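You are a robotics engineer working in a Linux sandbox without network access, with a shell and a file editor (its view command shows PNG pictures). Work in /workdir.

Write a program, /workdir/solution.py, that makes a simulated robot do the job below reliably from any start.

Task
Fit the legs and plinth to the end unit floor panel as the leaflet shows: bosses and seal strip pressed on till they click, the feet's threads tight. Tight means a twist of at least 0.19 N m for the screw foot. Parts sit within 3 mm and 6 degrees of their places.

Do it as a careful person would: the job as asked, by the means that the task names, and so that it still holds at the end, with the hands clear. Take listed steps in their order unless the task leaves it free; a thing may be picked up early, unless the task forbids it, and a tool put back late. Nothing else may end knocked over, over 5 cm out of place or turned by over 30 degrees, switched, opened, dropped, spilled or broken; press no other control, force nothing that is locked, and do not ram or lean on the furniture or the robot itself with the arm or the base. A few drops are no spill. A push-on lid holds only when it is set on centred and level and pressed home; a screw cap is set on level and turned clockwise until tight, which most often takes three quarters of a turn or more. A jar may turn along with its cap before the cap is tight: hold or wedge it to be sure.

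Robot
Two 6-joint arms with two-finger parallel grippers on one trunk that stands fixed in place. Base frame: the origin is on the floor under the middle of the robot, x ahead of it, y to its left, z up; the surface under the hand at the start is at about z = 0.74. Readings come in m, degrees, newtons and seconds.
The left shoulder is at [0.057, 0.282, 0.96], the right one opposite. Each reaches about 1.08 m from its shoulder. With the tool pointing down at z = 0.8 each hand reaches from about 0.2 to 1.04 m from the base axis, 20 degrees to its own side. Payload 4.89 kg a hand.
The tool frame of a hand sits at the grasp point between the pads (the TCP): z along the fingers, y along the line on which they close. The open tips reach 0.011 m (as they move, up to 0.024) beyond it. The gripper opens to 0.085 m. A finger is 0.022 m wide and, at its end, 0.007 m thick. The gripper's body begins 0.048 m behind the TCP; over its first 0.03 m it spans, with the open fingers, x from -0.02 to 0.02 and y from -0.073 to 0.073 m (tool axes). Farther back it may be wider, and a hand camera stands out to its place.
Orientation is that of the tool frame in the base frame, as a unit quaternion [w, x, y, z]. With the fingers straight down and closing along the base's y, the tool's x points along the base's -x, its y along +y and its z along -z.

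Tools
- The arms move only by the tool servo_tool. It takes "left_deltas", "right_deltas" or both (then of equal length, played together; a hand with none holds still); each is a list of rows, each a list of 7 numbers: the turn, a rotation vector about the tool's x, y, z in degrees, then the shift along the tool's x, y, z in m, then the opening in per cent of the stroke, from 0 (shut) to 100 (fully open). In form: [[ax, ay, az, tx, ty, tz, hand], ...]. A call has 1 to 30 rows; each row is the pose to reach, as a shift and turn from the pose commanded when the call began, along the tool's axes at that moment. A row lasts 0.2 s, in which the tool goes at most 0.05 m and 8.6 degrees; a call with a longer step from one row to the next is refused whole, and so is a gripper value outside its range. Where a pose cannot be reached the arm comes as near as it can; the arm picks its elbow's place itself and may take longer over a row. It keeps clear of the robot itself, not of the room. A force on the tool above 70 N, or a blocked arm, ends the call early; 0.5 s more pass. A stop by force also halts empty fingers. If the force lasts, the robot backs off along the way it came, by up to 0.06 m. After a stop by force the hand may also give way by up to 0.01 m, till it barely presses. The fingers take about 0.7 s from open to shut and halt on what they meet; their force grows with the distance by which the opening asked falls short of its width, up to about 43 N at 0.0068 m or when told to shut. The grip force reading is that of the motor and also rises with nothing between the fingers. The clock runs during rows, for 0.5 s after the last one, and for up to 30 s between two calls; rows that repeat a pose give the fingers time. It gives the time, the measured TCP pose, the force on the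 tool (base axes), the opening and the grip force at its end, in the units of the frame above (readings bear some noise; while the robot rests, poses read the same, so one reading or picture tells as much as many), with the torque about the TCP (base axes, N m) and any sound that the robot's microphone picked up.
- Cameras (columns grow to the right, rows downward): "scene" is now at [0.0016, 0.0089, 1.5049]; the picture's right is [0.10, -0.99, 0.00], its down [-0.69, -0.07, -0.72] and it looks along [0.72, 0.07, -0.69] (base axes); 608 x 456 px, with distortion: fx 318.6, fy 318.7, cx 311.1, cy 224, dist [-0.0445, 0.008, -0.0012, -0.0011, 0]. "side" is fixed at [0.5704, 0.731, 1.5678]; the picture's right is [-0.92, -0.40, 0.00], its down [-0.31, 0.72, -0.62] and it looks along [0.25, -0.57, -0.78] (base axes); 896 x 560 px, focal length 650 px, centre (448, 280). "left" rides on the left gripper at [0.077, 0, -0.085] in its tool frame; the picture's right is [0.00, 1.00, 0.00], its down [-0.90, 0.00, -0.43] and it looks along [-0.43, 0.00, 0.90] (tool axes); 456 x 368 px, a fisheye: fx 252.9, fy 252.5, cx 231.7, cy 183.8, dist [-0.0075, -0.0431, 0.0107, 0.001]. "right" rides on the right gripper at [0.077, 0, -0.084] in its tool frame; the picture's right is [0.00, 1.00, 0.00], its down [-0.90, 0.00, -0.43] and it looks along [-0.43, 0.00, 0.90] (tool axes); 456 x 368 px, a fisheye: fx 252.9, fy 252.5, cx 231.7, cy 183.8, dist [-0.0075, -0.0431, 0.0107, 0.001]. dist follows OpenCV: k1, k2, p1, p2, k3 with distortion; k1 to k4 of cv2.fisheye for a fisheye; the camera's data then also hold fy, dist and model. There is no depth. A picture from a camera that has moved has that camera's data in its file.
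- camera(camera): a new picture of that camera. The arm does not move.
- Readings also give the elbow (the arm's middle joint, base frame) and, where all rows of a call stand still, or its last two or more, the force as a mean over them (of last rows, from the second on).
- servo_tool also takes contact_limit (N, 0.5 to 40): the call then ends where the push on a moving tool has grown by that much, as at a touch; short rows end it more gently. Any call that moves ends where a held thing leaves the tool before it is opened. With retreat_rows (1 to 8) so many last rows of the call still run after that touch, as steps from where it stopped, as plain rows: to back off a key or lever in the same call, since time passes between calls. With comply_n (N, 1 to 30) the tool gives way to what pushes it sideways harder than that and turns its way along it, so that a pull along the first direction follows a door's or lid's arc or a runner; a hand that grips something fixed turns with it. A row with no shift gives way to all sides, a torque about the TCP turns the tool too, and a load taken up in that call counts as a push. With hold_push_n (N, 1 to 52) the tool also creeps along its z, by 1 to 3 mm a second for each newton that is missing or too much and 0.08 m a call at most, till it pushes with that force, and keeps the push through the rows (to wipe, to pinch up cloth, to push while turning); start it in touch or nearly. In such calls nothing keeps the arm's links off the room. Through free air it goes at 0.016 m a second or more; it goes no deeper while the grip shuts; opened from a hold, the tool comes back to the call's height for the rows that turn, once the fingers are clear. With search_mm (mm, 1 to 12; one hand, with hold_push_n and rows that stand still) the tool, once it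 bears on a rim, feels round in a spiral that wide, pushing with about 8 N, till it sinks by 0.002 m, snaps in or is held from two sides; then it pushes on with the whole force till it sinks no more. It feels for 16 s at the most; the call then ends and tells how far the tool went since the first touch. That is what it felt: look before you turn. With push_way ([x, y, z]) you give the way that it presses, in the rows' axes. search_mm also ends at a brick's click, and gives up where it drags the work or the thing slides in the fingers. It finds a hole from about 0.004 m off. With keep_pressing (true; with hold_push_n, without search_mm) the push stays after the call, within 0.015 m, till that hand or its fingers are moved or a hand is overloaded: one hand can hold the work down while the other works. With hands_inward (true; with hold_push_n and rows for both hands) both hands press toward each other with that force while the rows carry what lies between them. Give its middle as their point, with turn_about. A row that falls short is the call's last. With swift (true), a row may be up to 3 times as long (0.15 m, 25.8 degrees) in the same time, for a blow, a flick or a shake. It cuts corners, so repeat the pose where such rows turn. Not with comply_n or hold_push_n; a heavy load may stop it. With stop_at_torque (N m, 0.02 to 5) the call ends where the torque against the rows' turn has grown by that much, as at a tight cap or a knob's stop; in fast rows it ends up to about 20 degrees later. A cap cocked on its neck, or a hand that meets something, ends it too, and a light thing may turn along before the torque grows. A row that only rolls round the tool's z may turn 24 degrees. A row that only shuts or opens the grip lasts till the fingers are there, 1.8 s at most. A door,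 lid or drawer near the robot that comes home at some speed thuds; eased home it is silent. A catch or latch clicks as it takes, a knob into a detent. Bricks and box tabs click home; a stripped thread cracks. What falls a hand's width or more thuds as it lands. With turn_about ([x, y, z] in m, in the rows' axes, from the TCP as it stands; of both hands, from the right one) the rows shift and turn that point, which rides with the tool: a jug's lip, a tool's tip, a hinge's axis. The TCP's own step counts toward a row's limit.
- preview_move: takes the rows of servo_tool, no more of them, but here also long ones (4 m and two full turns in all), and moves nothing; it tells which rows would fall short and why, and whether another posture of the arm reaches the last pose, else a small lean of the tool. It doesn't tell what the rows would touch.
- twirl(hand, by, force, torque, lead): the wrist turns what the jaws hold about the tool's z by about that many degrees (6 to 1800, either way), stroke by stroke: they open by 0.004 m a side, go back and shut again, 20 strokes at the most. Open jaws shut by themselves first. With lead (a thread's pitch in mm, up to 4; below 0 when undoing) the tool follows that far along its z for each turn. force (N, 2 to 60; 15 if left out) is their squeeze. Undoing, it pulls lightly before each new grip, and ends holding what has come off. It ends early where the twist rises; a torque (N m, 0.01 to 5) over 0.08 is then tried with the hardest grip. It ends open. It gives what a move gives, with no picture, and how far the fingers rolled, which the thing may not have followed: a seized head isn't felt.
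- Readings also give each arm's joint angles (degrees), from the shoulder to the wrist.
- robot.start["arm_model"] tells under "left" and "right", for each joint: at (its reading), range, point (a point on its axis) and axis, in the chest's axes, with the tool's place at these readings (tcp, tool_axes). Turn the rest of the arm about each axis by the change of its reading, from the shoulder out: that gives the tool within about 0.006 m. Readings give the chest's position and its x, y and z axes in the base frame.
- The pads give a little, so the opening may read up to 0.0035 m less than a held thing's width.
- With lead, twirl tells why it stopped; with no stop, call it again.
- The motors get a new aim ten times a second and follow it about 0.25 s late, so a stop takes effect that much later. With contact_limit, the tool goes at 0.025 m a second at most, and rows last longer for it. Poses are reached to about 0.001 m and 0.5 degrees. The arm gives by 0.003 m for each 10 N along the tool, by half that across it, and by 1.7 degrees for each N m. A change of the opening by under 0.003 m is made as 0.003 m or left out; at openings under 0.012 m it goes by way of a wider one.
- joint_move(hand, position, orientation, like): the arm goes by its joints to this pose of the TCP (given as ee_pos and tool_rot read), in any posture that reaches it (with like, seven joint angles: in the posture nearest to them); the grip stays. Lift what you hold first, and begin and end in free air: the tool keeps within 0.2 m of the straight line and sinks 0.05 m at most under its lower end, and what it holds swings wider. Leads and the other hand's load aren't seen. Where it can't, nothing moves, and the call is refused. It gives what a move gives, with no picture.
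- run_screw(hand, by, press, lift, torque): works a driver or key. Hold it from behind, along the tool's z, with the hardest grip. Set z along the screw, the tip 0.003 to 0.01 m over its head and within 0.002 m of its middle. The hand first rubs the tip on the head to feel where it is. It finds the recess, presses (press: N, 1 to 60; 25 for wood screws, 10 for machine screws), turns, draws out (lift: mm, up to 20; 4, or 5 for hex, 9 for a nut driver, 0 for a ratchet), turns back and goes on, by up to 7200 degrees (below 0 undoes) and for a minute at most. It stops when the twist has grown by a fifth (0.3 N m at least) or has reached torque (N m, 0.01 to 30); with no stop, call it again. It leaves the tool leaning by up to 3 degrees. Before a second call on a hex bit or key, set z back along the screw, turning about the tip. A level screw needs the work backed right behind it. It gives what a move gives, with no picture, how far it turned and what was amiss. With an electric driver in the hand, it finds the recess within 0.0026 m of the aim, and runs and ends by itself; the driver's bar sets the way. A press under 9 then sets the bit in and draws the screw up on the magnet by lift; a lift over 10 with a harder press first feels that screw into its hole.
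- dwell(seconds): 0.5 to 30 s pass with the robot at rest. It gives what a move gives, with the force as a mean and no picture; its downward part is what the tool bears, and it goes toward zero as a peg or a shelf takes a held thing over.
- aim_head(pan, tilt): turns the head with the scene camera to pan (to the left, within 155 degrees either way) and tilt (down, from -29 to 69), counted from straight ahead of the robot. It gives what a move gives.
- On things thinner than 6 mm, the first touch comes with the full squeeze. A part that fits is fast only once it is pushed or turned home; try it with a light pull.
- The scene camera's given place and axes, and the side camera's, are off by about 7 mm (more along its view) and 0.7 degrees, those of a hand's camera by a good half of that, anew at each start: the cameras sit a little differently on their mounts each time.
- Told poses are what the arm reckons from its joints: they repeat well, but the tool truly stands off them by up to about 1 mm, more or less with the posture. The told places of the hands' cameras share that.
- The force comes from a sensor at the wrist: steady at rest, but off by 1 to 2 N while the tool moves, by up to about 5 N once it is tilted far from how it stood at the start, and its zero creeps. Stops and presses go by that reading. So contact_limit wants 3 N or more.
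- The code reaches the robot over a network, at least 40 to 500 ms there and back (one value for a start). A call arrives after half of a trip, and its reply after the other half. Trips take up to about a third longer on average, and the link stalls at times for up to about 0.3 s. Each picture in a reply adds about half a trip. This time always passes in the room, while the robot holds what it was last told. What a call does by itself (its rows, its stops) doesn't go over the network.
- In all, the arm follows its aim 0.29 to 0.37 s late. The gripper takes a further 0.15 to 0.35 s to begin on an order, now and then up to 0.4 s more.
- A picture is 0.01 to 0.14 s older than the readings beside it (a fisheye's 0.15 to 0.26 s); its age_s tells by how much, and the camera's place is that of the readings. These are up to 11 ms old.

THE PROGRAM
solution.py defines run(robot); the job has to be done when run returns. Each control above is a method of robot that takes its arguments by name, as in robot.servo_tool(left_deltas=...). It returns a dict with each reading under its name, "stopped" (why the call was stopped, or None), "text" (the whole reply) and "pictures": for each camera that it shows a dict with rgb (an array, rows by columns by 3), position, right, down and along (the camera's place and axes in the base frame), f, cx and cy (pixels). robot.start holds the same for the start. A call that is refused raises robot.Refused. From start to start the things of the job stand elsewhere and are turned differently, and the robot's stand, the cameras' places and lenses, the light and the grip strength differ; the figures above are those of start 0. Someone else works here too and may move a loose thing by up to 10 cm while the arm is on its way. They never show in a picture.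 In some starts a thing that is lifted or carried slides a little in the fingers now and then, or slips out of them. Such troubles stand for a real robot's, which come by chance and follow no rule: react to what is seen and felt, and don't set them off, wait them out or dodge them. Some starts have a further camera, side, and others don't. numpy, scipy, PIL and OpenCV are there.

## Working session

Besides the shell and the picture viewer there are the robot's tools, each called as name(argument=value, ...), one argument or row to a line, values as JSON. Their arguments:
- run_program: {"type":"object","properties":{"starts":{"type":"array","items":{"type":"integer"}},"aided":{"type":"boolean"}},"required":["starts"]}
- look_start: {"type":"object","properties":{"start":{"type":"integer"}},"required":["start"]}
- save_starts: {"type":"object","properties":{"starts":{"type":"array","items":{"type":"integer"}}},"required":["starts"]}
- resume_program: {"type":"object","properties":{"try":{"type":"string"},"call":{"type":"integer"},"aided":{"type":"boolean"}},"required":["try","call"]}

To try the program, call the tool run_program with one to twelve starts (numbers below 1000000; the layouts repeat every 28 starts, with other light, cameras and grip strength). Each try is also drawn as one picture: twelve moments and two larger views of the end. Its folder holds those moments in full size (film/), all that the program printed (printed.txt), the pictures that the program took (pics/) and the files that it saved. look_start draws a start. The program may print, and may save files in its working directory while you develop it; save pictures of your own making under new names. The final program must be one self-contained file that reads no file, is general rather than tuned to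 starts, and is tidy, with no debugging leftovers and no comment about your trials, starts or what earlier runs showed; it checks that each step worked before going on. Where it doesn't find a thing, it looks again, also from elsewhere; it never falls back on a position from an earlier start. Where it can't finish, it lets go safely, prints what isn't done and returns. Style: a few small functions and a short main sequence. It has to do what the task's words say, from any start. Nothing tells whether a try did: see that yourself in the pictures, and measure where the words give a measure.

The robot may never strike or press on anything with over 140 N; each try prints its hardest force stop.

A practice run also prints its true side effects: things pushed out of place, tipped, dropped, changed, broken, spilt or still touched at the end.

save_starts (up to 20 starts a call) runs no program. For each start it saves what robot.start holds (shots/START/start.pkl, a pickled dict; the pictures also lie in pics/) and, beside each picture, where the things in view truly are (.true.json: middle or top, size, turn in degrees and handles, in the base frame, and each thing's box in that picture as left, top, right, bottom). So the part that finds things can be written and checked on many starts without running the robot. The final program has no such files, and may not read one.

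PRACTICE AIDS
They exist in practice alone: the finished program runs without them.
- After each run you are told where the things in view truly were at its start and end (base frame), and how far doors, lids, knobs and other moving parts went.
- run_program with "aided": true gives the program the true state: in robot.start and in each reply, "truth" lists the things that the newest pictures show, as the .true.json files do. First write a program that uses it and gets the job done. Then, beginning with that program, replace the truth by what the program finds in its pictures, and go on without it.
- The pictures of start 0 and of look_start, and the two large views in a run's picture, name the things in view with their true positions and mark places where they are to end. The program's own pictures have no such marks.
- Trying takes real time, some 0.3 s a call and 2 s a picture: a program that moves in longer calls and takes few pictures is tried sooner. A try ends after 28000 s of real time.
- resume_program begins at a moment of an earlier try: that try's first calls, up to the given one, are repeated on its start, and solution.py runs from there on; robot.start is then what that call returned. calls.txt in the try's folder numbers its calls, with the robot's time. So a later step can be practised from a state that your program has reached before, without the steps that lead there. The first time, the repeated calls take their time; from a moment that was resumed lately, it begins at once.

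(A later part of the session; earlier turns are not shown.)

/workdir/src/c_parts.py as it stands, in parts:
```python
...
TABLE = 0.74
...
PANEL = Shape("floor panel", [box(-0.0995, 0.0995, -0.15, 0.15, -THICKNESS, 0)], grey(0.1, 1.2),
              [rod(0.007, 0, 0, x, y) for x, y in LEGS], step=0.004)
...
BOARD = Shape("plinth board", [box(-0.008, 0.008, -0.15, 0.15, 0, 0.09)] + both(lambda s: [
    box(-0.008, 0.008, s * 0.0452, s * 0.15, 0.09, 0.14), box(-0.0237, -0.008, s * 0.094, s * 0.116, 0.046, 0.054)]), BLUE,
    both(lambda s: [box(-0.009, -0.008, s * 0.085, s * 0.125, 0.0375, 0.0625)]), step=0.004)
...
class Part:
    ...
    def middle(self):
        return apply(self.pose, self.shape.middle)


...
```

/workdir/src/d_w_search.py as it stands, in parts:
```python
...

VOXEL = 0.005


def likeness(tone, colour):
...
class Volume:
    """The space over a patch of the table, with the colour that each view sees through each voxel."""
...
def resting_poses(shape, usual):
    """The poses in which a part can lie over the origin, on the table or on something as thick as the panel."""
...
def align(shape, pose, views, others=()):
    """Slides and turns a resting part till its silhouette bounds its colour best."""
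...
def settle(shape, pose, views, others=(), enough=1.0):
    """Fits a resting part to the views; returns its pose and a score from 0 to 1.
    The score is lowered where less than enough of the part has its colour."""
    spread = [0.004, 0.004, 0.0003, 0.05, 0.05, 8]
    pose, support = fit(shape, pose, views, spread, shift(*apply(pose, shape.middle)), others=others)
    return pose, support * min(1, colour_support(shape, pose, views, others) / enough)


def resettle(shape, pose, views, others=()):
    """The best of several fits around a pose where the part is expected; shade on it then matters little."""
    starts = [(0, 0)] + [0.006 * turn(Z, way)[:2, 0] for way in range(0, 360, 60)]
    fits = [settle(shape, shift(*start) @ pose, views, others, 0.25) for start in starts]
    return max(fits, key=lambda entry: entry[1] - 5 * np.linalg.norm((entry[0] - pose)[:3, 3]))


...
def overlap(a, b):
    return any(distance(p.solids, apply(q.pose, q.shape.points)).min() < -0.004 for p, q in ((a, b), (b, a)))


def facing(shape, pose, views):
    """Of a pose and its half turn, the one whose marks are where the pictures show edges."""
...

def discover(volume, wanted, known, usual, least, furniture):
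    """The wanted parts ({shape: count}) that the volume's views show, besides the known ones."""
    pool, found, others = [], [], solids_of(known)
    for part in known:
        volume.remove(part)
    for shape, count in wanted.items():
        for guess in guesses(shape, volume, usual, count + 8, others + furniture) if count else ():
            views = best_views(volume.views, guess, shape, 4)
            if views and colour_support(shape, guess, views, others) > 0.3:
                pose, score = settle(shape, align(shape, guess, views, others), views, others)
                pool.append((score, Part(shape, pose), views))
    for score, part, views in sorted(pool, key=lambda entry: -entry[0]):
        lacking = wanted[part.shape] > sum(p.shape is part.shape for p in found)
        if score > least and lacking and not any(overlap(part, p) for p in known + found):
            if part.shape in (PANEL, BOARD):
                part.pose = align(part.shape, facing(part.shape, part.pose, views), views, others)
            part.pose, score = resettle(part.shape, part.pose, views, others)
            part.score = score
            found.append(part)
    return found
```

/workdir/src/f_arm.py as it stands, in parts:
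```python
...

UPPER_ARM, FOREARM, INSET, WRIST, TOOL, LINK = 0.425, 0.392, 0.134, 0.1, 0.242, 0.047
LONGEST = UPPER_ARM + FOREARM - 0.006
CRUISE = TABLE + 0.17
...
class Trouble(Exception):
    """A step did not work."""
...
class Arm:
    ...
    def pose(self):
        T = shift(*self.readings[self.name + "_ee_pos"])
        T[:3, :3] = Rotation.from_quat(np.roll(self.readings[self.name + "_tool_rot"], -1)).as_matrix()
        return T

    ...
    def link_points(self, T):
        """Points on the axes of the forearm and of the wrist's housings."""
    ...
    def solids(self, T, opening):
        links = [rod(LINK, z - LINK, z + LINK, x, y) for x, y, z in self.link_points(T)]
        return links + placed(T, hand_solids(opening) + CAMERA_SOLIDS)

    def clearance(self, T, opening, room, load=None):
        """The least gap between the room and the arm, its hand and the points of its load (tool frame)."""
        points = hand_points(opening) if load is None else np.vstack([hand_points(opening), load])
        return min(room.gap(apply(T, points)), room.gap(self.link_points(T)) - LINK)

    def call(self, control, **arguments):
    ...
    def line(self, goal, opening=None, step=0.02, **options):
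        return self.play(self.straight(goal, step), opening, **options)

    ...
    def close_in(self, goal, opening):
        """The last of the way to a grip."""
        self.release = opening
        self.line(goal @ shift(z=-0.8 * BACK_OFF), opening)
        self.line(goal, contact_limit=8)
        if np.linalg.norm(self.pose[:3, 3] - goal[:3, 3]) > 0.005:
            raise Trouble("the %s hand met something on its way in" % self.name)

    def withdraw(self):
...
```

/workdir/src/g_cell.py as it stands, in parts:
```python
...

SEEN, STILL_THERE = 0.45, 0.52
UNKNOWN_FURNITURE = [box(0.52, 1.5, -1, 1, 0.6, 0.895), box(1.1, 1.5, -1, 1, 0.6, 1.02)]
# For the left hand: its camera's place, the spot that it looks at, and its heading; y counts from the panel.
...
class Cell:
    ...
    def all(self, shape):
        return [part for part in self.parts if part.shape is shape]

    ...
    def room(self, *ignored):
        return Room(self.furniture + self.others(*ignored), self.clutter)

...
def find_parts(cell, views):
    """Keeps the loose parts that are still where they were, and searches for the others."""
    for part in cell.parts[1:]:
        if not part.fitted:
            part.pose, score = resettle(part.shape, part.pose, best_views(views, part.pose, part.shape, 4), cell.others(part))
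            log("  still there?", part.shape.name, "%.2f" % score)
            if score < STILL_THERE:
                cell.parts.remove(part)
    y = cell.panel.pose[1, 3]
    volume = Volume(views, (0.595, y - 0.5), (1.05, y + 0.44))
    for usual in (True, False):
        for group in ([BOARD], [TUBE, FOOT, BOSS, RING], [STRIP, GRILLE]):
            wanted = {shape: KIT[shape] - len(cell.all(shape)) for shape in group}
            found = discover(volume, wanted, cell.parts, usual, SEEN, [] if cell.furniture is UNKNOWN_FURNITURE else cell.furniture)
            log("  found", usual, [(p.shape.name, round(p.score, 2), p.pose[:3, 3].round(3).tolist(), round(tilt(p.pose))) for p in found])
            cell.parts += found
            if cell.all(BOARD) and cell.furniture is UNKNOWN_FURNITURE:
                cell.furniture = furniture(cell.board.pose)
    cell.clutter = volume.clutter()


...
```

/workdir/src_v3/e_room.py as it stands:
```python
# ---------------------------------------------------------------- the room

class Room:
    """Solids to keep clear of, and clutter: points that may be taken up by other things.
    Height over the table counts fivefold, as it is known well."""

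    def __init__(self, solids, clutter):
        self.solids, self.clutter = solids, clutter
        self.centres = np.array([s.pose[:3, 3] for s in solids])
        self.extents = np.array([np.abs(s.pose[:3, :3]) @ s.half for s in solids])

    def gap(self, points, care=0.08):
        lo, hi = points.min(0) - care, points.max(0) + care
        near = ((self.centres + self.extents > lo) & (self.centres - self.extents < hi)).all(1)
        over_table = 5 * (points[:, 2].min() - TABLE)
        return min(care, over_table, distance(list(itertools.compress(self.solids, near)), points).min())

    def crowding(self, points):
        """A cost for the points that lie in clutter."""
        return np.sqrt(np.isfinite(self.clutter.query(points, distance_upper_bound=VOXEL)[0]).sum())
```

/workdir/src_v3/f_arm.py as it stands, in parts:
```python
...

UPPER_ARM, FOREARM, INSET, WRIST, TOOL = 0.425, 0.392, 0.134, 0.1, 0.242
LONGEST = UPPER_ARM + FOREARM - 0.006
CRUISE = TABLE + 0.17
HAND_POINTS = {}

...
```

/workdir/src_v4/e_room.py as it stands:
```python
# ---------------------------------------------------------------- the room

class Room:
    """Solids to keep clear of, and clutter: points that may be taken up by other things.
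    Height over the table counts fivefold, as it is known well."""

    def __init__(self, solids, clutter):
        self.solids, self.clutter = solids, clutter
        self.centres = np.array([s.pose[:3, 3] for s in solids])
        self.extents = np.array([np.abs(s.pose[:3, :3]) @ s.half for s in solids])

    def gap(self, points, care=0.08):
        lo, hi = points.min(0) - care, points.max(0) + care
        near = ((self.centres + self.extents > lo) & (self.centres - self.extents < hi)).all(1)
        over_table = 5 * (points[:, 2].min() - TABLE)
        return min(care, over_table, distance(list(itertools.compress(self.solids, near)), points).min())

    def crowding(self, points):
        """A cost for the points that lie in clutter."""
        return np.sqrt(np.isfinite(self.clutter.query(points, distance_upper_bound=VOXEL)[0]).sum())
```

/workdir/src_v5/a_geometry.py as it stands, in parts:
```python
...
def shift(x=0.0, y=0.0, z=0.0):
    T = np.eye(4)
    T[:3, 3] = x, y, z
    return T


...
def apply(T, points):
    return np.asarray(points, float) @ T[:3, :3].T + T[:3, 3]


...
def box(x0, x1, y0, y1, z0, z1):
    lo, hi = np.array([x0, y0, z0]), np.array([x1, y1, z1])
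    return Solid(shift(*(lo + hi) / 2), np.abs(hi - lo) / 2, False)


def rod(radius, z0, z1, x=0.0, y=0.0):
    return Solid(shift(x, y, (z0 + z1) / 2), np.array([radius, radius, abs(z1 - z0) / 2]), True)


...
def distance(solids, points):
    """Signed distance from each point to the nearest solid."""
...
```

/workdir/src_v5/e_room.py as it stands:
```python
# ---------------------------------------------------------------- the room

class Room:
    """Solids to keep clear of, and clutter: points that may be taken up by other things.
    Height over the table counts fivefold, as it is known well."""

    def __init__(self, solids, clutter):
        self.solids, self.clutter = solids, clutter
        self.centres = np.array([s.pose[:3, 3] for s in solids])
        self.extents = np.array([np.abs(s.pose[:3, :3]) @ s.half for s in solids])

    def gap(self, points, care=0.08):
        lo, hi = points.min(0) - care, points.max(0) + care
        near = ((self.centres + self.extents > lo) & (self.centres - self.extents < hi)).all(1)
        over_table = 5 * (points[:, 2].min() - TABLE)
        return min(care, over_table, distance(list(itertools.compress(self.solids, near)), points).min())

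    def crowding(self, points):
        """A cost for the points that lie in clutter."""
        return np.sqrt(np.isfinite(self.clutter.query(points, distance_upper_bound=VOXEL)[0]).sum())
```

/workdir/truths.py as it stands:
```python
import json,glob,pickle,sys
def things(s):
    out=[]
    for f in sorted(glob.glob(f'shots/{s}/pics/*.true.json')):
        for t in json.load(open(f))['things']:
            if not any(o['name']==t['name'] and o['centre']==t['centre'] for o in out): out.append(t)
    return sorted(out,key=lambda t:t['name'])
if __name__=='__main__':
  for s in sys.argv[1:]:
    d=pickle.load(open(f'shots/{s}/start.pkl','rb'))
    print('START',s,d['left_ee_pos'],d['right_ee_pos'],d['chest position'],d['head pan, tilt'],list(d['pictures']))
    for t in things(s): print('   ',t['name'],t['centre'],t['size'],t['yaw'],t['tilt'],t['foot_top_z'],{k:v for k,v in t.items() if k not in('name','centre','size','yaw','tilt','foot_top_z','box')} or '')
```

```bash
cd /workdir && cp -r src src_v6 && python3 - <<'E'
s=open('src/f_arm.py').read()
s=s.replace("""UPPER_ARM, FOREARM, INSET, WRIST, TOOL, LINK = 0.425, 0.392, 0.134, 0.1, 0.242, 0.047
""","""UPPER_ARM, FOREARM, INSET, WRIST, TOOL = 0.425, 0.392, 0.134, 0.1, 0.242
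LINK_RADII = np.repeat([0.07, 0.052], [12, 14])
SMALL_THINGS = [box(0.6, 1.5, -1, 1, 0.6, TABLE + 0.06)]  # may stand anywhere on the table, so the links stay over them
""")
s=s.replace("""        links = [rod(LINK, z - LINK, z + LINK, x, y) for x, y, z in self.link_points(T)]
""","""        links = [rod(r, z - r, z + r, x, y) for r, (x, y, z) in zip(LINK_RADII, self.link_points(T))]
""")
s=s.replace("""        return min(room.gap(apply(T, points)), room.gap(self.link_points(T)) - LINK)
""","""        return min(room.gap(apply(T, points)), room.link_gap(self.link_points(T), LINK_RADII))
""")
s=s.replace("""SMALL_THINGS = [box(0.6, 1.5, -1, 1, 0.6, TABLE + 0.06)]  # may stand anywhere on the table, so the links stay over them
""","")
s=s.replace("""        self.line(goal, contact_limit=8)
        if np.linalg.norm(self.pose[:3, 3] - goal[:3, 3]) > 0.005:
            raise Trouble("the %s hand met something on its way in" % self.name)
""","""        leant = "leant" in self.line(goal, contact_limit=8)["text"]
        if leant or np.linalg.norm(self.pose[:3, 3] - goal[:3, 3]) > 0.005:
            raise Trouble("the %s arm met something on its way in" % self.name)
""")
open('src/f_arm.py','w').write(s)
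s=open('src/e_room.py').read()
s=s.replace("""class Room:""","""SMALL_THINGS = box(0.6, 1.5, -1, 1, 0.6, TABLE + 0.06)


class Room:""")
s=s.replace("""    def gap(self, points, care=0.08):
        lo, hi = points.min(0) - care, points.max(0) + care
        near = ((self.centres + self.extents > lo) & (self.centres - self.extents < hi)).all(1)
        over_table = 5 * (points[:, 2].min() - TABLE)
        return min(care, over_table, distance(list(itertools.compress(self.solids, near)), points).min())
""","""    def near(self, points, reach):
        lo, hi = points.min(0) - reach, points.max(0) + reach
        return list(itertools.compress(self.solids, ((self.centres + self.extents > lo) & (self.centres - self.extents < hi)).all(1)))

    def gap(self, points):
        return min(0.04, 5 * (points[:, 2].min() - TABLE), distance(self.near(points, 0.04), points).min())

    def link_gap(self, centres, radii):
        \"\"\"The gap round an arm's links, which also stay over the small things that may stand anywhere on the table.\"\"\"
        return (distance(self.near(centres, 0.11) + [SMALL_THINGS], centres) - radii).min()
""")
open('src/e_room.py','w').write(s)
E
cat /tmp/bash_jobs.1000/e6880ec39960/stdout | tail -n +9
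```

```text
026_start0 46    panel 0.51 e0 y1 ;   board 0.71 e1 y0 ;   strip 0.78 (0.643,0.094) ;   grille 0.66 e1 y1 ;   ring 0.81 e1 y-0 | 0.80 e0 y0 ;   tube 0.81 e1 | 0.73 e1 | 0.73 e1 | 0.78 e1 ;   boss 0.79 e1 | 0.78 e1 | 0.78 e1 | 0.72 e1 ;   foot 0.74 e1 | 0.74 e0 | 0.79 (0.906,-0.247) | 0.71 e1 ;
026_start8 47    panel 0.51 e2 y-0 ;   board 0.74 e1 y-0 ;   strip 0.78 (0.643,0.145) ;   grille 0.72 e1 y-0 ;   ring 0.86 e2 y0 | 0.86 e1 y0 ;   tube 0.83 e1 | 0.79 e1 | 0.77 e1 | 0.71 e2 ;   boss 0.77 e1 | 0.78 e1 | 0.80 e1 | 0.76 e1 ;   foot 0.80 e2 | 0.78 (0.905,-0.197) | 0.72 e1 | 0.76 e1 ;
028_start44 47    panel 0.53 e1 y-0 ;   board 0.64 e0 y0 ;   strip 0.86 (0.661,0.077) ;   grille 0.76 e1 y-0 ;   ring 0.73 e0 y1 | 0.68 e1 y-0 ;   tube 0.81 e0 | 0.80 e0 | 0.79 e0 | 0.76 e0 ;   boss 0.78 e0 | 0.71 e1 t26/26 | 0.78 e0 | 0.80 e0 ;   foot 0.73 e0 | 0.72 e0 | 0.72 e0 | 0.71 (0.906,-0.297) ;
028_start50 52    panel 0.43 e1 y0 ;   board 0.63 e1 y0 ;   strip 0.75 (0.659,0.059) ;   grille 0.62 e1 y-0 ;   ring 0.73 e1 y0 | 0.68 e1 y-0 ;   tube 0.78 e1 | 0.80 e1 | 0.77 e1 | 0.73 e1 ;   boss 0.78 e1 | 0.78 e1 | 0.76 e1 | 0.80 e1 ;   foot 0.76 (0.700,-0.340) | 0.74 e1 | 0.66 e1 | 0.72 e1 ;
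029_start57 46    panel 0.76 e1 y-0 ;   board 0.74 e1 y-0 ;   strip 0.88 (0.631,-0.012) ;   grille 0.73 e1 y0 ;   ring 0.84 e0 y1 | 0.86 e1 y-0 ;   tube 0.78 e0 | 0.78 e0 | 0.75 e1 | 0.74 e1 ;   boss 0.77 e0 | 0.78 e1 | 0.77 e1 | 0.70 e1 t26/26 ;   foot 0.81 e1 | 0.81 e1 | 0.82 e1 | 0.77 (0.907,-0.347) ;
029_start59 45    panel 0.49 e0 y0 ;   board 0.68 e1 y0 ;   strip 0.80 (0.639,0.074) ;   grille 0.70 e1 y1 ;   ring 0.75 e1 y-1 | 0.71 e1 y-1 ;   tube 0.79 e1 | 0.72 e1 | 0.69 e0 | 0.71 e1 ;   boss 0.77 e1 | 0.76 e1 | 0.76 e1 | 0.71 e1 ;   foot 0.78 e0 | 0.75 e0 | 0.75 (0.906,-0.247) | 0.74 e1 ;
029_start60 46    panel 0.50 e0 y-0 ;   board 0.67 e0 y0 ;   strip 0.88 (0.633,0.198) ;   grille 0.70 e1 y-0 ;   ring 0.77 e0 y1 | 0.75 e1 y-0 ;   tube 0.80 e0 | 0.75 e0 | 0.73 e0 | 0.75 e0 ;   boss 0.79 e0 | 0.78 e0 | 0.77 e0 | 0.76 e1 ;   foot 0.73 e0 | 0.78 (0.715,-0.249) | 0.68 e1 | 0.72 e1 ;
029_start61 45    panel 0.57 e1 y0 ;   board 0.72 e1 y-0 ;   strip 0.79 (0.635,0.020) ;   grille 0.69 e1 y-0 ;   ring 0.86 e0 y0 | 0.84 e0 y-0 ;   tube 0.78 e1 | 0.77 e1 | 0.78 e1 | 0.69 e1 ;   boss 0.79 e1 | 0.78 e1 | 0.77 e1 | 0.78 e1 ;   foot 0.80 e1 | 0.74 e1 | 0.73 e0 | 0.75 (0.905,-0.347) ;
029_start62 46    panel 0.73 e0 y0 ;   board 0.74 e1 y0 ;   strip 0.72 (0.644,0.035) ;   grille 0.72 e1 y-0 ;   ring 0.86 e1 y0 | 0.82 e1 y0 ;   tube 0.80 e0 | 0.75 e1 | 0.79 e0 | 0.74 e1 ;   boss 0.79 e0 | 0.79 e0 | 0.77 e0 | 0.71 e0 ;   foot 0.77 e1 | 0.79 e1 | 0.75 e1 | 0.77 (0.957,-0.317) ;
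029_start65 52    panel 0.64 e0 y0 ;   board 0.66 e0 y0 ;   strip 0.79 (0.632,0.064) ;   grille 0.67 e0 y-0 ;   ring 0.71 e1 y0 | 0.72 e0 y-0 ;   tube 0.77 e1 | 0.78 e1 | 0.70 e1 MISSING;   boss 0.79 e0 | 0.80 e0 | 0.79 e1 | 0.74 e1 ;   foot 0.77 e0 | 0.71 e0 | 0.71 e1 | 0.73 (0.962,-0.298) ;
029_start66 48    panel 0.68 e1 y0 ;   board 0.73 e0 y0 ;   strip 0.91 (0.653,0.205) ;   grille 0.68 e1 y1 ;   ring 0.83 e0 y-0 | 0.86 e1 y0 ;   tube 0.74 e0 | 0.77 e0 | 0.71 e1 | 0.59 e1 ;   boss 0.79 e0 | 0.77 e1 | 0.75 e0 | 0.74 e0 ;   foot 0.80 e0 | 0.79 e1 | 0.77 e1 | 0.78 (0.906,-0.197) ;
029_start67 46    panel 0.58 e1 y-0 ;   board 0.68 e1 y0 ;   strip 0.84 (0.664,0.075) ;   grille 0.68 e1 y-0 ;   ring 0.77 e1 y-0 | 0.77 e1 y1 ;   tube 0.77 e1 | 0.80 e1 | 0.78 e1 | 0.70 e1 ;   boss 0.78 e1 | 0.77 e1 | 0.78 e2 | 0.67 e1 t26/30 ;   foot 0.76 (0.812,-0.375) | 0.75 e1 | 0.76 e1 | 0.72 e1 ;
029_start68 47    panel 0.71 e1 y-0 ;   board 0.74 e1 y-0 ;   strip 0.77 (0.650,0.128) ;   grille 0.70 e1 y0 ;   ring 0.83 e1 y-1 | 0.79 e1 y-0 ;   tube 0.77 e0 | 0.74 e0 | 0.71 e1 | 0.73 e1 ;   boss 0.77 e0 | 0.73 e0 | 0.73 e0 | 0.69 e0 ;   foot 0.81 e1 | 0.76 e1 | 0.79 (0.906,-0.198) | 0.73 e1 ;
029_start69 52    panel 0.53 e0 y-0 ;   board 0.75 e0 y-0 ;   strip 0.77 (0.628,0.118) ;   grille 0.61 e1 y0 ;   ring 0.87 e1 y0 | 0.83 e0 y-0 ;   tube 0.74 e0 | 0.74 e1 | 0.69 e1 | 0.72 e0 ;   boss 0.76 e0 | 0.72 e0 | 0.70 e0 | 0.73 e0 ;   foot 0.80 e0 | 0.77 e0 | 0.79 (0.972,-0.257) | 0.69 e0 ;
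029_start70 46    panel 0.56 e2 y0 ;   board 0.73 e1 y-0 ;   strip 0.88 (0.646,-0.059) ;   grille 0.75 e0 y0 ;   ring 0.84 e1 y0 | 0.81 e1 y0 ;   tube 0.79 e2 | 0.77 e1 | 0.74 e1 | 0.72 e1 ;   boss 0.80 e1 | 0.78 e1 | 0.78 e1 | 0.78 e1 ;   foot 0.80 e1 | 0.76 e1 | 0.77 e1 | 0.76 (0.905,-0.398) ;
029_start71 46    panel 0.54 e0 y0 ;   board 0.74 e1 y-0 ;   strip 0.83 (0.656,-0.013) ;   grille 0.68 e1 y-0 ;   ring 0.82 e0 y0 | 0.81 e0 y1 ;   tube 0.75 e1 | 0.73 e1 | 0.78 e1 | 0.78 e1 ;   boss 0.80 e0 | 0.77 e1 | 0.67 e1 t26/27 | 0.52 e0 t0/27 ;   foot 0.82 e1 | 0.78 e0 | 0.77 e1 | 0.72 (0.916,-0.247) ;
```

```bash
cd /workdir && export OMP_NUM_THREADS=1 && cat t_miss.py; python3 truths.py 9 15 | grep -E "START|tube|boss"
```

```text
from t_find import *
ims=[]
for arg in sys.argv[1:]:
    run,name,x,y=arg.split(':'); cell,views=survey_views('029_start'+run); st=int(run)%28
    t=min([t for t in things(st) if name in t['name']],key=lambda t:np.hypot(t['centre'][0]-float(x),t['centre'][1]-float(y))); sh=NAMES[t['name']]
    T=shift(*t['centre'][:2],TABLE)@turn(Z,t['yaw']+90); known=[p for p in cell.parts if p.shape in (PANEL,BOARD) or sh is GRILLE and p.shape not in (GRILLE,STRIP)]
    y=cell.panel.pose[1,3]; vol=Volume(views,(0.595,y-0.5),(1.05,y+0.44))
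    for p in known: vol.remove(p)
    f=vol.filled(sh.colour)
    def val(P):
        c=np.round((P-vol.origin)/VOXEL).astype(int); c=c[(c>=0).all(1)&(c<f.shape).all(1)]; return '%.2f'%f[tuple(c.T)].mean()
    vs=best_views(views,T,sh,4); o=solids_of(known)
    print(arg,'inside',val(apply(T,sh.inside)),'around',val(apply(T,sh.around)),'settle %.2f col %.2f'%(settle(sh,T,vs,o)[1],colour_support(sh,T,vs,o)))
    gs=guesses(sh,vol,True,40,o+cell.furniture); print('  ranks',[(i,g[:2,3].round(3).tolist()) for i,g in enumerate(gs) if np.linalg.norm(g[:2,3]-T[:2,3])<0.03],len(gs))
    row=[]
    for v in views:
        i=v.pixel_index(apply(T,sh.inside))
        if (i>=0).mean()<.3: continue
        tn=v.tone.reshape(-1,3)[i[i>=0]]; print('   ',v.name[-14:],np.percentile(tn,(10,50,90),axis=0).round(2).tolist(),'%.2f green %.2f'%(likeness(tn,sh.colour).mean(),likeness(tn,GREEN).mean()))
        im=overlay(v,[(sh,T)],scale=2,crop=False); c=(v.project(apply(T,[sh.middle]))[0]*2).astype(int).clip(0,[900,730]); row.append(np.pad(im,((100,100),(100,100),(0,0)))[c[1]:c[1]+200,c[0]:c[0]+200])
    ims.append(np.hstack((row+[row[0]*0]*8)[:8]))
cv2.imwrite('v/a.png',np.vstack(ims))
START 9 [0.5509, 0.253, 1.0554] [0.6397, -0.2276, 1.0629] [-0.0002, 0.0001, 0.9599] [0.7, 44.0] ['scene', 'right', 'left', 'side']
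    leg boss [0.854, 0.367, 0.768] [0.058, 0.058, 0.043] -90.0 0 [0.747, 0.79] 
    leg boss [0.854, 0.283, 0.768] [0.058, 0.058, 0.043] -90.0 0 [0.747, 0.79] 
    leg boss [0.936, 0.367, 0.768] [0.058, 0.058, 0.043] -90.0 0 [0.747, 0.79] 
    leg boss [0.936, 0.283, 0.768] [0.058, 0.058, 0.043] -90.0 0 [0.747, 0.79] 
    leg tube [0.71, 0.422, 0.805] [0.033, 0.033, 0.13] -165.0 0 [0.74, 0.87] 
    leg tube [0.684, 0.283, 0.805] [0.033, 0.033, 0.13] -90.0 0 [0.74, 0.87] 
    leg tube [0.764, 0.42, 0.805] [0.033, 0.033, 0.13] 99.0 0 [0.74, 0.87] 
    leg tube [0.605, 0.336, 0.805] [0.033, 0.033, 0.13] 98.0 0 [0.74, 0.87] 
START 15 [0.6516, 0.2547, 1.0708] [0.5475, -0.2407, 1.0375] [0.0, -0.0, 0.9601] [-4.1, 42.8] ['scene', 'right', 'left', 'side']
    leg boss [0.759, 0.32, 0.762] [0.058, 0.058, 0.043] -107.0 27 [0.727, 0.797] 
    leg boss [0.854, 0.183, 0.768] [0.058, 0.058, 0.043] -90.0 0 [0.747, 0.79] 
    leg boss [0.951, 0.32, 0.762] [0.058, 0.058, 0.043] 15.0 27 [0.727, 0.798] 
    leg boss [0.936, 0.183, 0.768] [0.058, 0.058, 0.043] -90.0 0 [0.747, 0.79] 
    leg tube [0.621, 0.268, 0.805] [0.033, 0.033, 0.13] -64.0 0 [0.74, 0.87] 
    leg tube [0.684, 0.183, 0.805] [0.033, 0.033, 0.13] -90.0 0 [0.74, 0.87] 
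    leg tube [0.619, 0.186, 0.805] [0.033, 0.033, 0.13] -169.0 0 [0.74, 0.87] 
    leg tube [0.766, 0.183, 0.805] [0.033, 0.033, 0.13] -90.0 0 [0.74, 0.87] 
```

```bash
cd /workdir && export OMP_NUM_THREADS=1 && sed -i 's/vol=Volume(views,(0.595/vol=Volume(views,(0.575/' t_miss.py && python3 t_miss.py 65:tube:0.605:0.336 71:boss:0.951:0.32
```

```text
65:tube:0.605:0.336 inside 0.81 around 0.19 settle 0.65 col 0.99
  ranks [(3, [0.605, 0.33])] 40
    s/010_left.png [[0.07, 0.2, -0.37], [0.07, 0.23, -0.06], [0.09, 0.24, 0.01]] 1.00 green 0.03
    s/014_left.png [[0.05, 0.08, -2.21], [0.08, 0.23, -1.04], [0.13, 0.24, 0.0]] 0.96 green 0.29
    s/021_left.png [[0.08, 0.19, -0.49], [0.09, 0.22, -0.15], [0.11, 0.24, 0.14]] 0.99 green 0.05
    s/029_left.png [[0.08, 0.19, -0.3], [0.08, 0.22, -0.06], [0.1, 0.23, 0.06]] 1.00 green 0.04
71:boss:0.951:0.32 inside 0.24 around 0.09 settle 0.39 col 0.88
  ranks [(15, [0.947, 0.32]), (16, [0.955, 0.323]), (17, [0.952, 0.326])] 45
    /005_right.png [[0.09, -0.09, -1.43], [0.11, 0.16, -1.11], [0.25, 0.2, -0.54]] 0.75 green 0.39
    s/010_left.png [[0.13, -0.08, -1.97], [0.17, 0.14, -1.68], [0.25, 0.18, -1.31]] 0.65 green 0.31
    s/014_left.png [[0.11, 0.06, -1.83], [0.14, 0.18, -1.41], [0.17, 0.2, -1.07]] 0.92 green 0.35
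    s/017_left.png [[0.09, 0.13, -2.27], [0.13, 0.18, -1.2], [0.2, 0.21, -0.89]] 0.98 green 0.27
    s/021_left.png [[0.1, 0.14, -1.3], [0.12, 0.19, -0.93], [0.16, 0.22, -0.74]] 0.96 green 0.23
    s/029_left.png [[0.12, -0.11, -1.76], [0.17, 0.14, -1.14], [0.29, 0.19, -0.44]] 0.64 green 0.25
    /034_right.png [[0.09, -0.09, -1.35], [0.17, 0.08, -0.92], [0.26, 0.21, -0.11]] 0.55 green 0.28
    /045_right.png [[0.09, -0.11, -1.17], [0.14, 0.14, -0.8], [0.29, 0.21, -0.12]] 0.59 green 0.21
```

View /workdir/v/a.png

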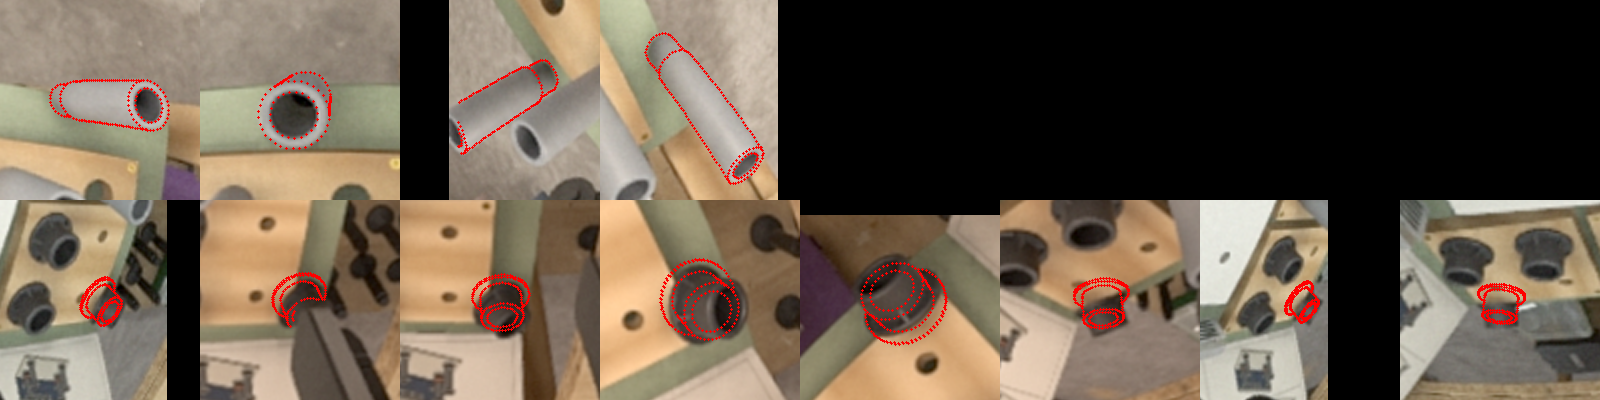

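```bash
cd /workdir && grep -n -B14 -A6 "Trouble: the vent grille is not in" runs/029_start70/log.txt | cut -c1-260; grep -n -B6 -A3 "Trouble: the seal strip is not where" runs/029_start59/log.txt | cut -c1-260;  grep -n -B6 -A3 "Trouble: the peg ring is not where" runs/029_start69/log.txt | cut -c1-260; grep -n -B8 -A3 "Trouble: no clear way" runs/029_start62/log.txt | cut -c1-260; grep -c SLID runs/029*/log.txt; grep -h "left the tool" runs/029*/log.txt | cut -c1-200
```

```text
116-    touch [0.2 0.1 0.6] [0.3 1.1 3.4]
117-  after k42 0.71 [-0.3 -0.   0.9 -0.1  0.2 -0.1] | true [0.7 1.5 1.6] yaw -0 tilt 0/0 t=453
118-== saved fit peg ring 2 step 13 call 257 t 452.6
119-k43 reach plinth board right cost 0.7 lean 20 score 0.74 moved [0.4 -0.1 0.4 0.0 0.0 0.1] at [982.8 -150.4 746.5] | true [ 0.1  0.4 -0.5] yaw -0 tilt 0/0
120-  width 0.0612 off [0.2 -0.1 0.8] [0.9 0.9 1.3]
121-  k44 held 0.67 [0.4 0.0 -0.0 -0.2 0.2 0.0] | true [ 0.4  0.4 -0.9] yaw 0 tilt 0/0
122-  k45 assembly 0.73 [-0.2 1.2 1.1 -0.0 -0.0 0.1] | true [ 0.7  0.4 -1.4] yaw -0 tilt 0/0
123-   aim [0.0 0.0]
124-    touch [-1.1 0.6 -0.6] [-0.4 0.4 4.2]
125-  after k46 0.73 [-2.3  0.5 -1.2  0.   0.5  0.2] | true [-0.6  1.  -1.5] yaw -0 tilt 0/0 t=485
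126-== saved fit plinth board step 14 call 274 t 485.0
127-k47 reach vent grille left cost 4.4 lean 31 score 0.78 moved [0.5 -0.3 0.1 -0.0 0.0 0.1] at [942.1 81.6 739.9] | true [-0.1  0.4  0.1] yaw -0 tilt 0/0
128-  width 0.0224 off [0.1 -0.1 -0.7] [0.8 0.8 1.2]
129-    #282 504s servo_tool {} stopped in row 4 (left hand): the held thing left the tool; the commanded pose is now the measured one 
130:Trouble: the vent grille is not in the fingers
131-panel still there? 0.70 [0.5 -0.1 -0.1 -0.0 -0.0 -0.0]
132-  still there? screw foot 0.79
133-  still there? screw foot 0.74
134-  still there? screw foot 0.78
135-  still there? screw foot 0.76
136-  still there? seal strip 0.88
306-      24 0.60 0.62 [0.2 -0.1 0.0]
307-    wrung [('tube', [0.1, 0.3, -36.9], 90.0, 0), ('boss', [1.1, 0.3, -95.9], -159.0, 0)]
308-== saved tighten screw foot 4 step 28 call 735 t 1396.9
309-  k92 assembly 0.74 [0.4 0.1 0.1 0.2 0.0 0.1] | true [ 0.1  0.  -1.9] yaw -0 tilt 0/0
310-  k[93, 94] board 0.78 [90.5 1.9 -2.0 0.1 -0.0 -0.5] | true [-0.1 -0.3 -0.2] yaw 0 tilt 0/0
311-k95 reach seal strip left cost 0.9 lean 9 score 0.31 moved [-0.4 0.4 0.0 -0.0 -0.0 -0.0] at [879.3 86.9 890.2] 
312:Trouble: the seal strip is not where it was
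313-panel still there? 0.70 [-0.1 -0.2 -0.2 0.0 -0.0 -0.1]
314-  found True []
315-  found True []
81-   aim [0.0 0.0]
82-    touch [0.3 0.0 0.6] [-0.2 -0.2 0.6]
83-   home 0 False [1.2 -0.8 -0.3] [-0.8 1.1 15.3]
84-  after k32 0.76 [-0.5 -0.  -0.5 -0.   0.1  0. ] | true [0.1 0.2 0.5]  tilt 0/0 t=370
85-== saved fit leg tube 4 step 11 call 192 t 369.9
86-k33 reach peg ring left cost 3.9 lean 44 score 0.00 moved [1.0 -0.8 -0.0 -0.0 -0.0 3.0] at [765.6 -135.5 740.3] | true none
87:Trouble: the peg ring is not where it was
88-panel still there? 0.82 [0.9 -0.2 -0.2 0.0 0.0 -0.2]
89-  still there? plinth board 0.75
90-  still there? screw foot 0.79
115-k43 reach plinth board right cost 1.2 lean 30 score 0.76 moved [0.0 0.2 -0.2 -0.0 -0.0 -0.0] at [983.4 -50.5 746.5] | true [-0.5  0.5 -0.5] yaw 0 tilt 0/0
116-  width 0.0612 off [0.4 -0.1 0.5] [0.6 -2.1 -0.2]
117-  k44 held 0.67 [0.5 0.1 -0.0 0.4 -0.4 -0.0] | true [-0.6  0.3 -0.6] yaw -0 tilt 0/0
118-  k45 assembly 0.72 [-0.5 1.5 0.3 -0.0 0.1 0.2] | true [-0.1  0.8 -0.5] yaw -1 tilt 0/0
119-   aim [0.0 0.0]
120-    touch [-0.4 -0.0 -0.1] [-0.1 -1.4 4.9]
121-  after k46 0.76 [-1.9  0.3  0.  -0.   0.7  0.2] | true [-0.3  0.4 -0.6] yaw 0 tilt 0/0 t=530
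122-== saved fit plinth board step 14 call 277 t 530.4
123:Trouble: no clear way for the left arm
124-panel still there? 0.71 [0.5 0.7 -0.1 -0.0 -0.0 -0.3]
125-  still there? screw foot 0.78
126-  still there? screw foot 0.80
runs/029_start57/log.txt:3
runs/029_start59/log.txt:0
runs/029_start60/log.txt:2
runs/029_start61/log.txt:3
runs/029_start62/log.txt:0
runs/029_start65/log.txt:1
runs/029_start66/log.txt:0
runs/029_start67/log.txt:2
runs/029_start68/log.txt:0
runs/029_start69/log.txt:0
runs/029_start70/log.txt:5
runs/029_start71/log.txt:3
    #282 504s servo_tool {} stopped in row 4 (left hand): the held thing left the tool; the commanded pose is now the measured one 
```

```bash
cd /workdir && sed -n 136,175p runs/029_start70/log.txt | cut -c1-230; sed -n 90,112p runs/029_start69/log.txt | cut -c1-230; grep -h -B1 SLID runs/029*/log.txt | cut -c1-170; sed -n 315,330p runs/029_start59/log.txt | cut -c1-200
```

```text
  still there? seal strip 0.88
  still there? vent grille 0.76
  found True []
  found True []
  found True []
  found False []
  found False []
  found False []
k48 reach vent grille left cost 4.4 lean 31 score 0.82 moved [0.2 -0.5 0.1 -0.0 0.0 0.0] at [946.4 81.8 740.0] | true [0.6 0.2 0. ] yaw 0 tilt 0/0
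  width 0.0219 off [0.2 0.3 -0.7] [0.3 0.8 0.3]
  k49 held 0.50 [-2.3 -0.3 -0.0 -1.5 -0.1 -0.8] | true [-1.4  2.5 -0.1] yaw -2 tilt 0/0
    SLID? 0.57 [0.0 -0.0 -2.8 -0.1 0.2 -0.1] | true [-0.5 -0.9 -1.1] yaw -0 tilt 0/0
  k50 assembly 0.77 [-0.2 0.1 -0.1 0.0 0.1 -0.0] | true [ 0.9  0.4 -0.6] yaw -0 tilt 0/0
  k[51] board 0.69 [88.6 1.2 0.2 0.0 -0.0 0.2] | true [ 1.1  0.2 -0.7] yaw -0 tilt 0/0
   aim [0.0 0.0]
    touch [0.6 0.5 46.4] [0.8 0.4 -1.2]
   aim [-0.0 1.0]
    touch [0.4 0.3 0.1] [0.8 0.2 0.3]
   home 0 False [0.1 -0.0 -0.0] [0.8 0.2 5.5]
  after k52 0.59 [ 0.3 -0.3 -0.3  0.  -0.2  0.3] | true [ 0.3  0.2 -0.7] yaw -0 tilt 0/0 t=626
== saved fit vent grille step 15 call 346 t 626.1
k53 reach seal strip right cost 1.1 lean 20 score 0.97 moved [-0.3 0.9 0.1 0.0 -0.0 -0.1] at [645.9 -57.7 740.6] 
  width 0.0216 off [0.2 -0.1 0.8] [0.2 0.7 1.9]
  k54 held 0.90 [-1.3 0.3 -0.0 -0.3 0.0 0.0] 
  k55 held 0.93 [-0.1 0.3 -0.0 -0.3 0.0 0.0] 
  k56 assembly 0.79 [-0.0 -0.1 0.1 -0.0 -0.0 0.1] | true [ 0.9  0.5 -0.7] yaw -0 tilt 0/0
  k[57, 58] board 0.81 [87.9 1.7 -0.5 0.1 -0.0 0.4] | true [ 1.8 -0.3 -0.2] yaw -1 tilt 0/0
   aim [0.0 0.0]
    touch [0.7 0.2 8.5] [-0.2 0.9 3.0]
   aim [1.0 0.0]
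    touch [-0.1 -0.5 8.8] [-0.2 0.8 2.6]
   aim [-1.0 -0.0]
    touch [0.4 0.3 8.8] [-0.4 0.9 1.8]
   aim [2.0 0.0]
    touch [-0.4 0.2 9.2] [0.5 0.7 2.8]
   aim [-2.0 -0.0]
    touch [0.6 0.1 8.9] [0.1 0.5 2.5]
  k59 held 0.89 [0.6 -0.2 -0.0 0.2 0.0 -0.0] 
  k60 held 0.90 [-1.6 -0.2 -0.0 0.2 0.0 -0.1] 
    SLID? 0.90 [0.6 -0.2 -0.3 0.3 0.5 -0.1] 
  still there? screw foot 0.79
  still there? peg ring 0.84
  still there? screw foot 0.76
  still there? screw foot 0.81
  still there? peg ring 0.01
  still there? screw foot 0.70
  still there? seal strip 0.81
  still there? vent grille 0.60
  found True []
  found True [('peg ring', np.float64(0.83), [0.711, -0.21, 0.74], 0)]
  found True []
  found False []
  found False []
  found False []
k34 reach peg ring right cost 7.1 lean 0 score 0.83 moved [0.7 0.3 -0.0 -0.0 -0.0 -0.0] at [645.7 -96.2 740.3] | true [-1.3 -0.2  0.7] yaw -0 tilt 0/0
  width 0.0417 off [-0.4 1.0 0.3] [-0.3 0.3 -0.2]
  k35 held 0.71 [0.2 0.6 0.0 -0.2 -0.2 -1.1] | true [-0.  -0.7  1.9] yaw 0 tilt 0/0
  set down at 0.2722 [0.5 0.3 0.8]
k36 reach peg ring left cost 4.9 lean 44 score 0.79 moved [0.4 -0.2 0.0 0.0 -0.0 0.1] at [639.3 -94.7 740.0] | true [-1.3 -0.3  1. ] yaw -0 tilt 0/0
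  width 0.0655 off [0.4 -0.3 -0.1] [-0.9 -1.2 -1.2]
  k37 held 0.72 [0.3 -0.3 -0.0 -0.2 1.8 0.9] | true [ 0.2 -0.3  0.8] yaw 1 tilt 0/1
  k38 assembly 0.80 [-0.2 1.5 0.0 -0.0 0.0 -0.1] | true [ 0.6 -1.4  0.5] yaw -0 tilt 0/0
   aim [0.0 0.0]
  k49 held 0.65 [-1.2 0.1 -0.0 0.7 -1.6 0.1] | true [-0.7  1.6  1.2] yaw -1 tilt 2/1
    SLID? 0.65 [-0.6 0.1 -1.8 0.8 -2.4 0.2] | true [-0.6  0.7 -0.3] yaw -0 tilt 2/2
    SLID? 0.66 [-0.7 0.1 -1.6 0.8 -2.3 0.2] | true [-0.6  0.9 -0.1] yaw -0 tilt 2/2
--
  k56 held 0.84 [-0.1 0.1 -0.0 -0.1 0.0 -0.0] 
    SLID? 0.84 [-1.2 0.1 0.2 -0.1 0.4 -0.0] 
--
  k49 held 0.52 [1.8 -0.2 -0.0 0.8 -0.9 -0.3] | true [-0.1  1.   0.7] yaw 0 tilt 3/1
    SLID? 0.53 [1.6 0.3 -2.9 1.9 1.3 -0.5] | true [-0.1 -0.5 -0.9] yaw 0 tilt 3/2
    SLID? 0.53 [1.8 0.2 -3.0 1.9 1.4 -0.5] | true [-0.1 -0.8 -0.9] yaw 0 tilt 3/2
--
  k38 held 0.70 [-0.0 0.2 0.0 -0.6 1.1 -0.6] | true [-0.2  2.2  0.6] yaw -0 tilt 0/1
    SLID? 0.72 [-0.8 0.1 1.2 -0.3 0.8 0.1] | true [-0.  2.  2.] yaw -0 tilt 0/0
    SLID? 0.72 [-0.9 0.1 1.2 -0.3 1.1 0.1] | true [-0.  2.  2.] yaw -0 tilt 0/1
    SLID? 0.73 [-0.7 0.1 1.1 -0.4 0.7 0.0] | true [-0.   2.   1.8] yaw -0 tilt 0/0
--
  k34 held 0.69 [-0.8 0.3 0.0 -0.9 2.1 -0.2] | true [-0.6  0.9  1.9] yaw 0 tilt 0/2
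    SLID? 0.69 [-0.9 0.3 1.2 -0.2 -0.7 -0.1] | true [-0.6  0.5  3. ] yaw -0 tilt 0/0
--
  k14 held 0.47 [-1.8 0.4 0.0 -0.8 -1.8 0.7] | true [-0.2 -0.6 -0.7]  tilt 4/1
    SLID? 0.50 [-2.5 0.7 1.0 -0.1 3.0 -0.1] | true [ 0.3 -0.7 -0.1]  tilt 4/2
    SLID? 0.54 [-4.2 0.5 4.0 -0.6 6.3 0.1] | true [-1.6 -0.   0.7]  tilt 4/6
--
  k6 held 0.61 [-0.8 -0.2 -0.0 0.1 0.0 0.0] | true [-0.6  1.   0.4]  tilt 0/0
    SLID? 0.62 [-0.3 -0.2 -0.9 0.0 -0.8 0.0] | true [-0.2  0.8 -0.3]  tilt 0/0
    SLID? 0.62 [-0.2 -0.2 -1.0 0.0 -1.1 0.0] | true [-0.2  0.8 -0.3]  tilt 0/1
--
  k36 held 0.73 [0.5 0.1 -0.0 0.6 -0.1 0.4] | true [0.2 1.1 3.4] yaw -0 tilt 3/0
    SLID? 0.76 [2.0 0.2 -1.5 -0.3 -0.7 0.1] | true [-0.1  1.1  1.3] yaw 0 tilt 3/0
--
  k49 held 0.50 [-2.3 -0.3 -0.0 -1.5 -0.1 -0.8] | true [-1.4  2.5 -0.1] yaw -2 tilt 0/0
    SLID? 0.57 [0.0 -0.0 -2.8 -0.1 0.2 -0.1] | true [-0.5 -0.9 -1.1] yaw -0 tilt 0/0
--
  k60 held 0.90 [-1.6 -0.2 -0.0 0.2 0.0 -0.1] 
    SLID? 0.90 [0.6 -0.2 -0.3 0.3 0.5 -0.1] 
--
  k34 held 0.68 [0.6 0.1 0.0 -0.4 2.5 -0.7] | true [-0.3  0.8  0.3] yaw -0 tilt 0/2
    SLID? 0.69 [0.2 0.1 1.1 -0.1 0.6 -0.2] | true [-0.2  0.6  1.5] yaw -0 tilt 0/0
    SLID? 0.69 [-0.3 0.2 0.9 0.2 3.2 -0.3] | true [-0.2  0.8  1.4] yaw -0 tilt 0/3
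    SLID? 0.70 [0.1 0.1 1.2 -0.0 0.7 -0.2] | true [-0.2  0.6  1.6] yaw -0 tilt 0/1
  found True []
  found True []
  found False []
  found False []
  found False []
  k96 assembly 0.75 [0.4 0.1 0.6 0.1 0.0 0.1] | true [-0.  -0.  -1.6] yaw -0 tilt 0/0
  k[97, 98] board 0.78 [90.8 1.9 -2.5 0.1 -0.0 -0.4] | true [-0.6 -0.2  0.6] yaw 0 tilt 0/0
k99 reach seal strip left cost 1.2 lean 9 score 0.93 moved [-0.6 -0.4 0.0 -0.0 0.0 -0.1] at [879.6 85.8 889.5] 
  width 0.0217 off [-0.6 0.4 -0.0] [1.4 -0.2 0.1]
  k100 assembly 0.76 [-0.1 0.0 0.4 0.0 0.0 -0.0] | true [ 0.1 -0.  -2. ] yaw -0 tilt 0/0
  k[101, 102] board 0.79 [90.7 -0.1 -2.1 0.0 -0.0 -0.4] | true [-0.6 -0.1 -0.1] yaw 0 tilt 0/0
== saved centre the plinth step 29 call 805 t 1520.4
ALL DONE
```

```bash
cd /workdir && python3 - <<'E'
s=open('src/g_cell.py').read()
s=s.replace("Volume(views, (0.595, y - 0.5), (1.05, y + 0.44))","Volume(views, (0.58, y - 0.5), (1.05, y + 0.44))")
s=s.replace("found = discover(volume, wanted, cell.parts, usual, SEEN, [] if","found = discover(volume, wanted, cell.parts, usual, SEEN if usual else SURE, [] if")
s=s.replace("SEEN, STILL_THERE = 0.45, 0.52\n","")
open('src/g_cell.py','w').write(s)
s=open('src/d_w_search.py').read()
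s=s.replace("VOXEL = 0.005\n","VOXEL = 0.005\nSEEN, STILL_THERE, SURE = 0.45, 0.52, 0.63  # scores of a fit\n")
s=s.replace('''def discover(''','''def scrutinise(part, usual, views, others):
    """The best fit of all the ways in which a part can rest where it is."""
    poses = [part.pose] + [shift(*part.middle[:2]) @ pose for pose in resting_poses(part.shape, usual)]
    return max((settle(part.shape, align(part.shape, pose, views, others), views, others) for pose in poses), key=lambda e: e[1])


def discover(''')
s=s.replace('''        if score > least and lacking and not any(overlap(part, p) for p in known + found):
            if part.shape in (PANEL, BOARD):
                part.pose = align(part.shape, facing(part.shape, part.pose, views), views, others)
            part.pose, score = resettle(part.shape, part.pose, views, others)
            part.score = score
            found.append(part)
''','''        if score > 0.7 * least and lacking and not any(overlap(part, p) for p in known + found):
            if part.shape in (PANEL, BOARD):
                part.pose = align(part.shape, facing(part.shape, part.pose, views), views, others)
            elif score < SURE:
                part.pose, score = scrutinise(part, usual, views, others)
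            if score > least:
                part.pose, score = resettle(part.shape, part.pose, views, others)
                part.score = score
                found.append(part)
''')
open('src/d_w_search.py','w').write(s)
E
export OMP_NUM_THREADS=1; python3 -u t_find.py 029_start65 029_start71; time python3 t_feet.py 0 4 5 9 14 15 7 22
```

```text
029_start65 50    panel 0.64 e0 y0 ;   board 0.66 e0 y0 ;   strip 0.79 (0.632,0.064) ;   grille 0.67 e0 y-0 ;   ring 0.71 e1 y0 | 0.72 e0 y-0 ;   tube 0.77 e1 | 0.78 e1 | 0.70 e1 | 0.66 e1 ;   boss 0.79 e0 | 0.80 e0 | 0.79 e1 | 0.74 e1 ;   foot 0.77 e0 | 0.71 e0 | 0.71 e1 | 0.74 (0.962,-0.298) ;
029_start71 54    panel 0.54 e0 y0 ;   board 0.74 e1 y-0 ;   strip 0.83 (0.656,-0.013) ;   grille 0.68 e1 y-0 ;   ring 0.82 e0 y0 | 0.81 e0 y1 ;   tube 0.75 e1 | 0.73 e1 | 0.78 e1 | 0.78 e1 ;   boss 0.80 e0 | 0.77 e1 | 0.67 e1 t26/27 | 0.76 e1 t26/27 ;   foot 0.82 e1 | 0.78 e0 | 0.77 e1 | 0.72 (0.916,-0.247) ;
0 (0.79 0.13 178) l0/43 Hr67 g8 T0/6 0+7s | l0/43 Hl67 g8 T30/6 0+8s | l15/22 Hr52 g10 T15/6 0+8s | l0/43 Hl52 g12 T45/4 0+12s
4 (0.80 0.15 0) l0/43 Hr52 g4 T30/4 0+6s | l0/43 Hr60 g7 T0/5 0+6s | l0/43 Hl75 g17 T15/6 0+7s | l0/43 Hl67 g16 T0/6 0+7s
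5 (0.79 0.01 -1) l0/43 Hl52 g4 T30/4 0+8s | r0/43 Hr67 g7 T30/6 0+6s | l0/43 Hl75 g17 T0/6 0+7s | l0/43 Hr75 g17 T0/6 0+7s
9 (0.81 0.07 -6) l0/43 Hl60 g3 T45/6 0+10s | r0/43 Hr60 g7 T30/4 0+6s | l0/43 Hl75 g17 T15/6 0+6s | l0/43 Hr75 g10 T0/6 0+7s
14 (0.80 -0.05 0) l0/43 Hr52 g2 T15/5 0+15s | r0/43 Hr60 g5 T45/6 0+7s | l0/43 Hl75 g11 T0/6 0+6s | r0/43 Hr75 g17 T15/6 0+7s
15 (0.81 -0.02 -4) l0/43 Hl52 g4 T30/4 0+8s | r0/43 Hr67 g7 T45/6 0+6s | l0/43 Hl67 g15 T0/6 0+6s | l0/43 Hr75 g16 T0/6 0+7s
7 (0.81 0.17 178) l0/43 Hl60 g7 T15/6 0+6s | l0/43 Hl67 g8 T30/6 0+12s | l30/22 Hr52 g10 T30/6 0+7s | l0/43 XXX the hands cannot both get at a leg 0+12s
22 (0.83 0.08 178) l0/43 Hr67 g8 T0/6 0+7s | l0/43 Hl67 g7 T15/6 0+10s | r45/19 Hr52 g10 T55/4 0+7s | l0/43 Hl52 g12 T55/4 0+11s
real	4m20.941s
user	4m20.813s
sys	0m0.064s
```

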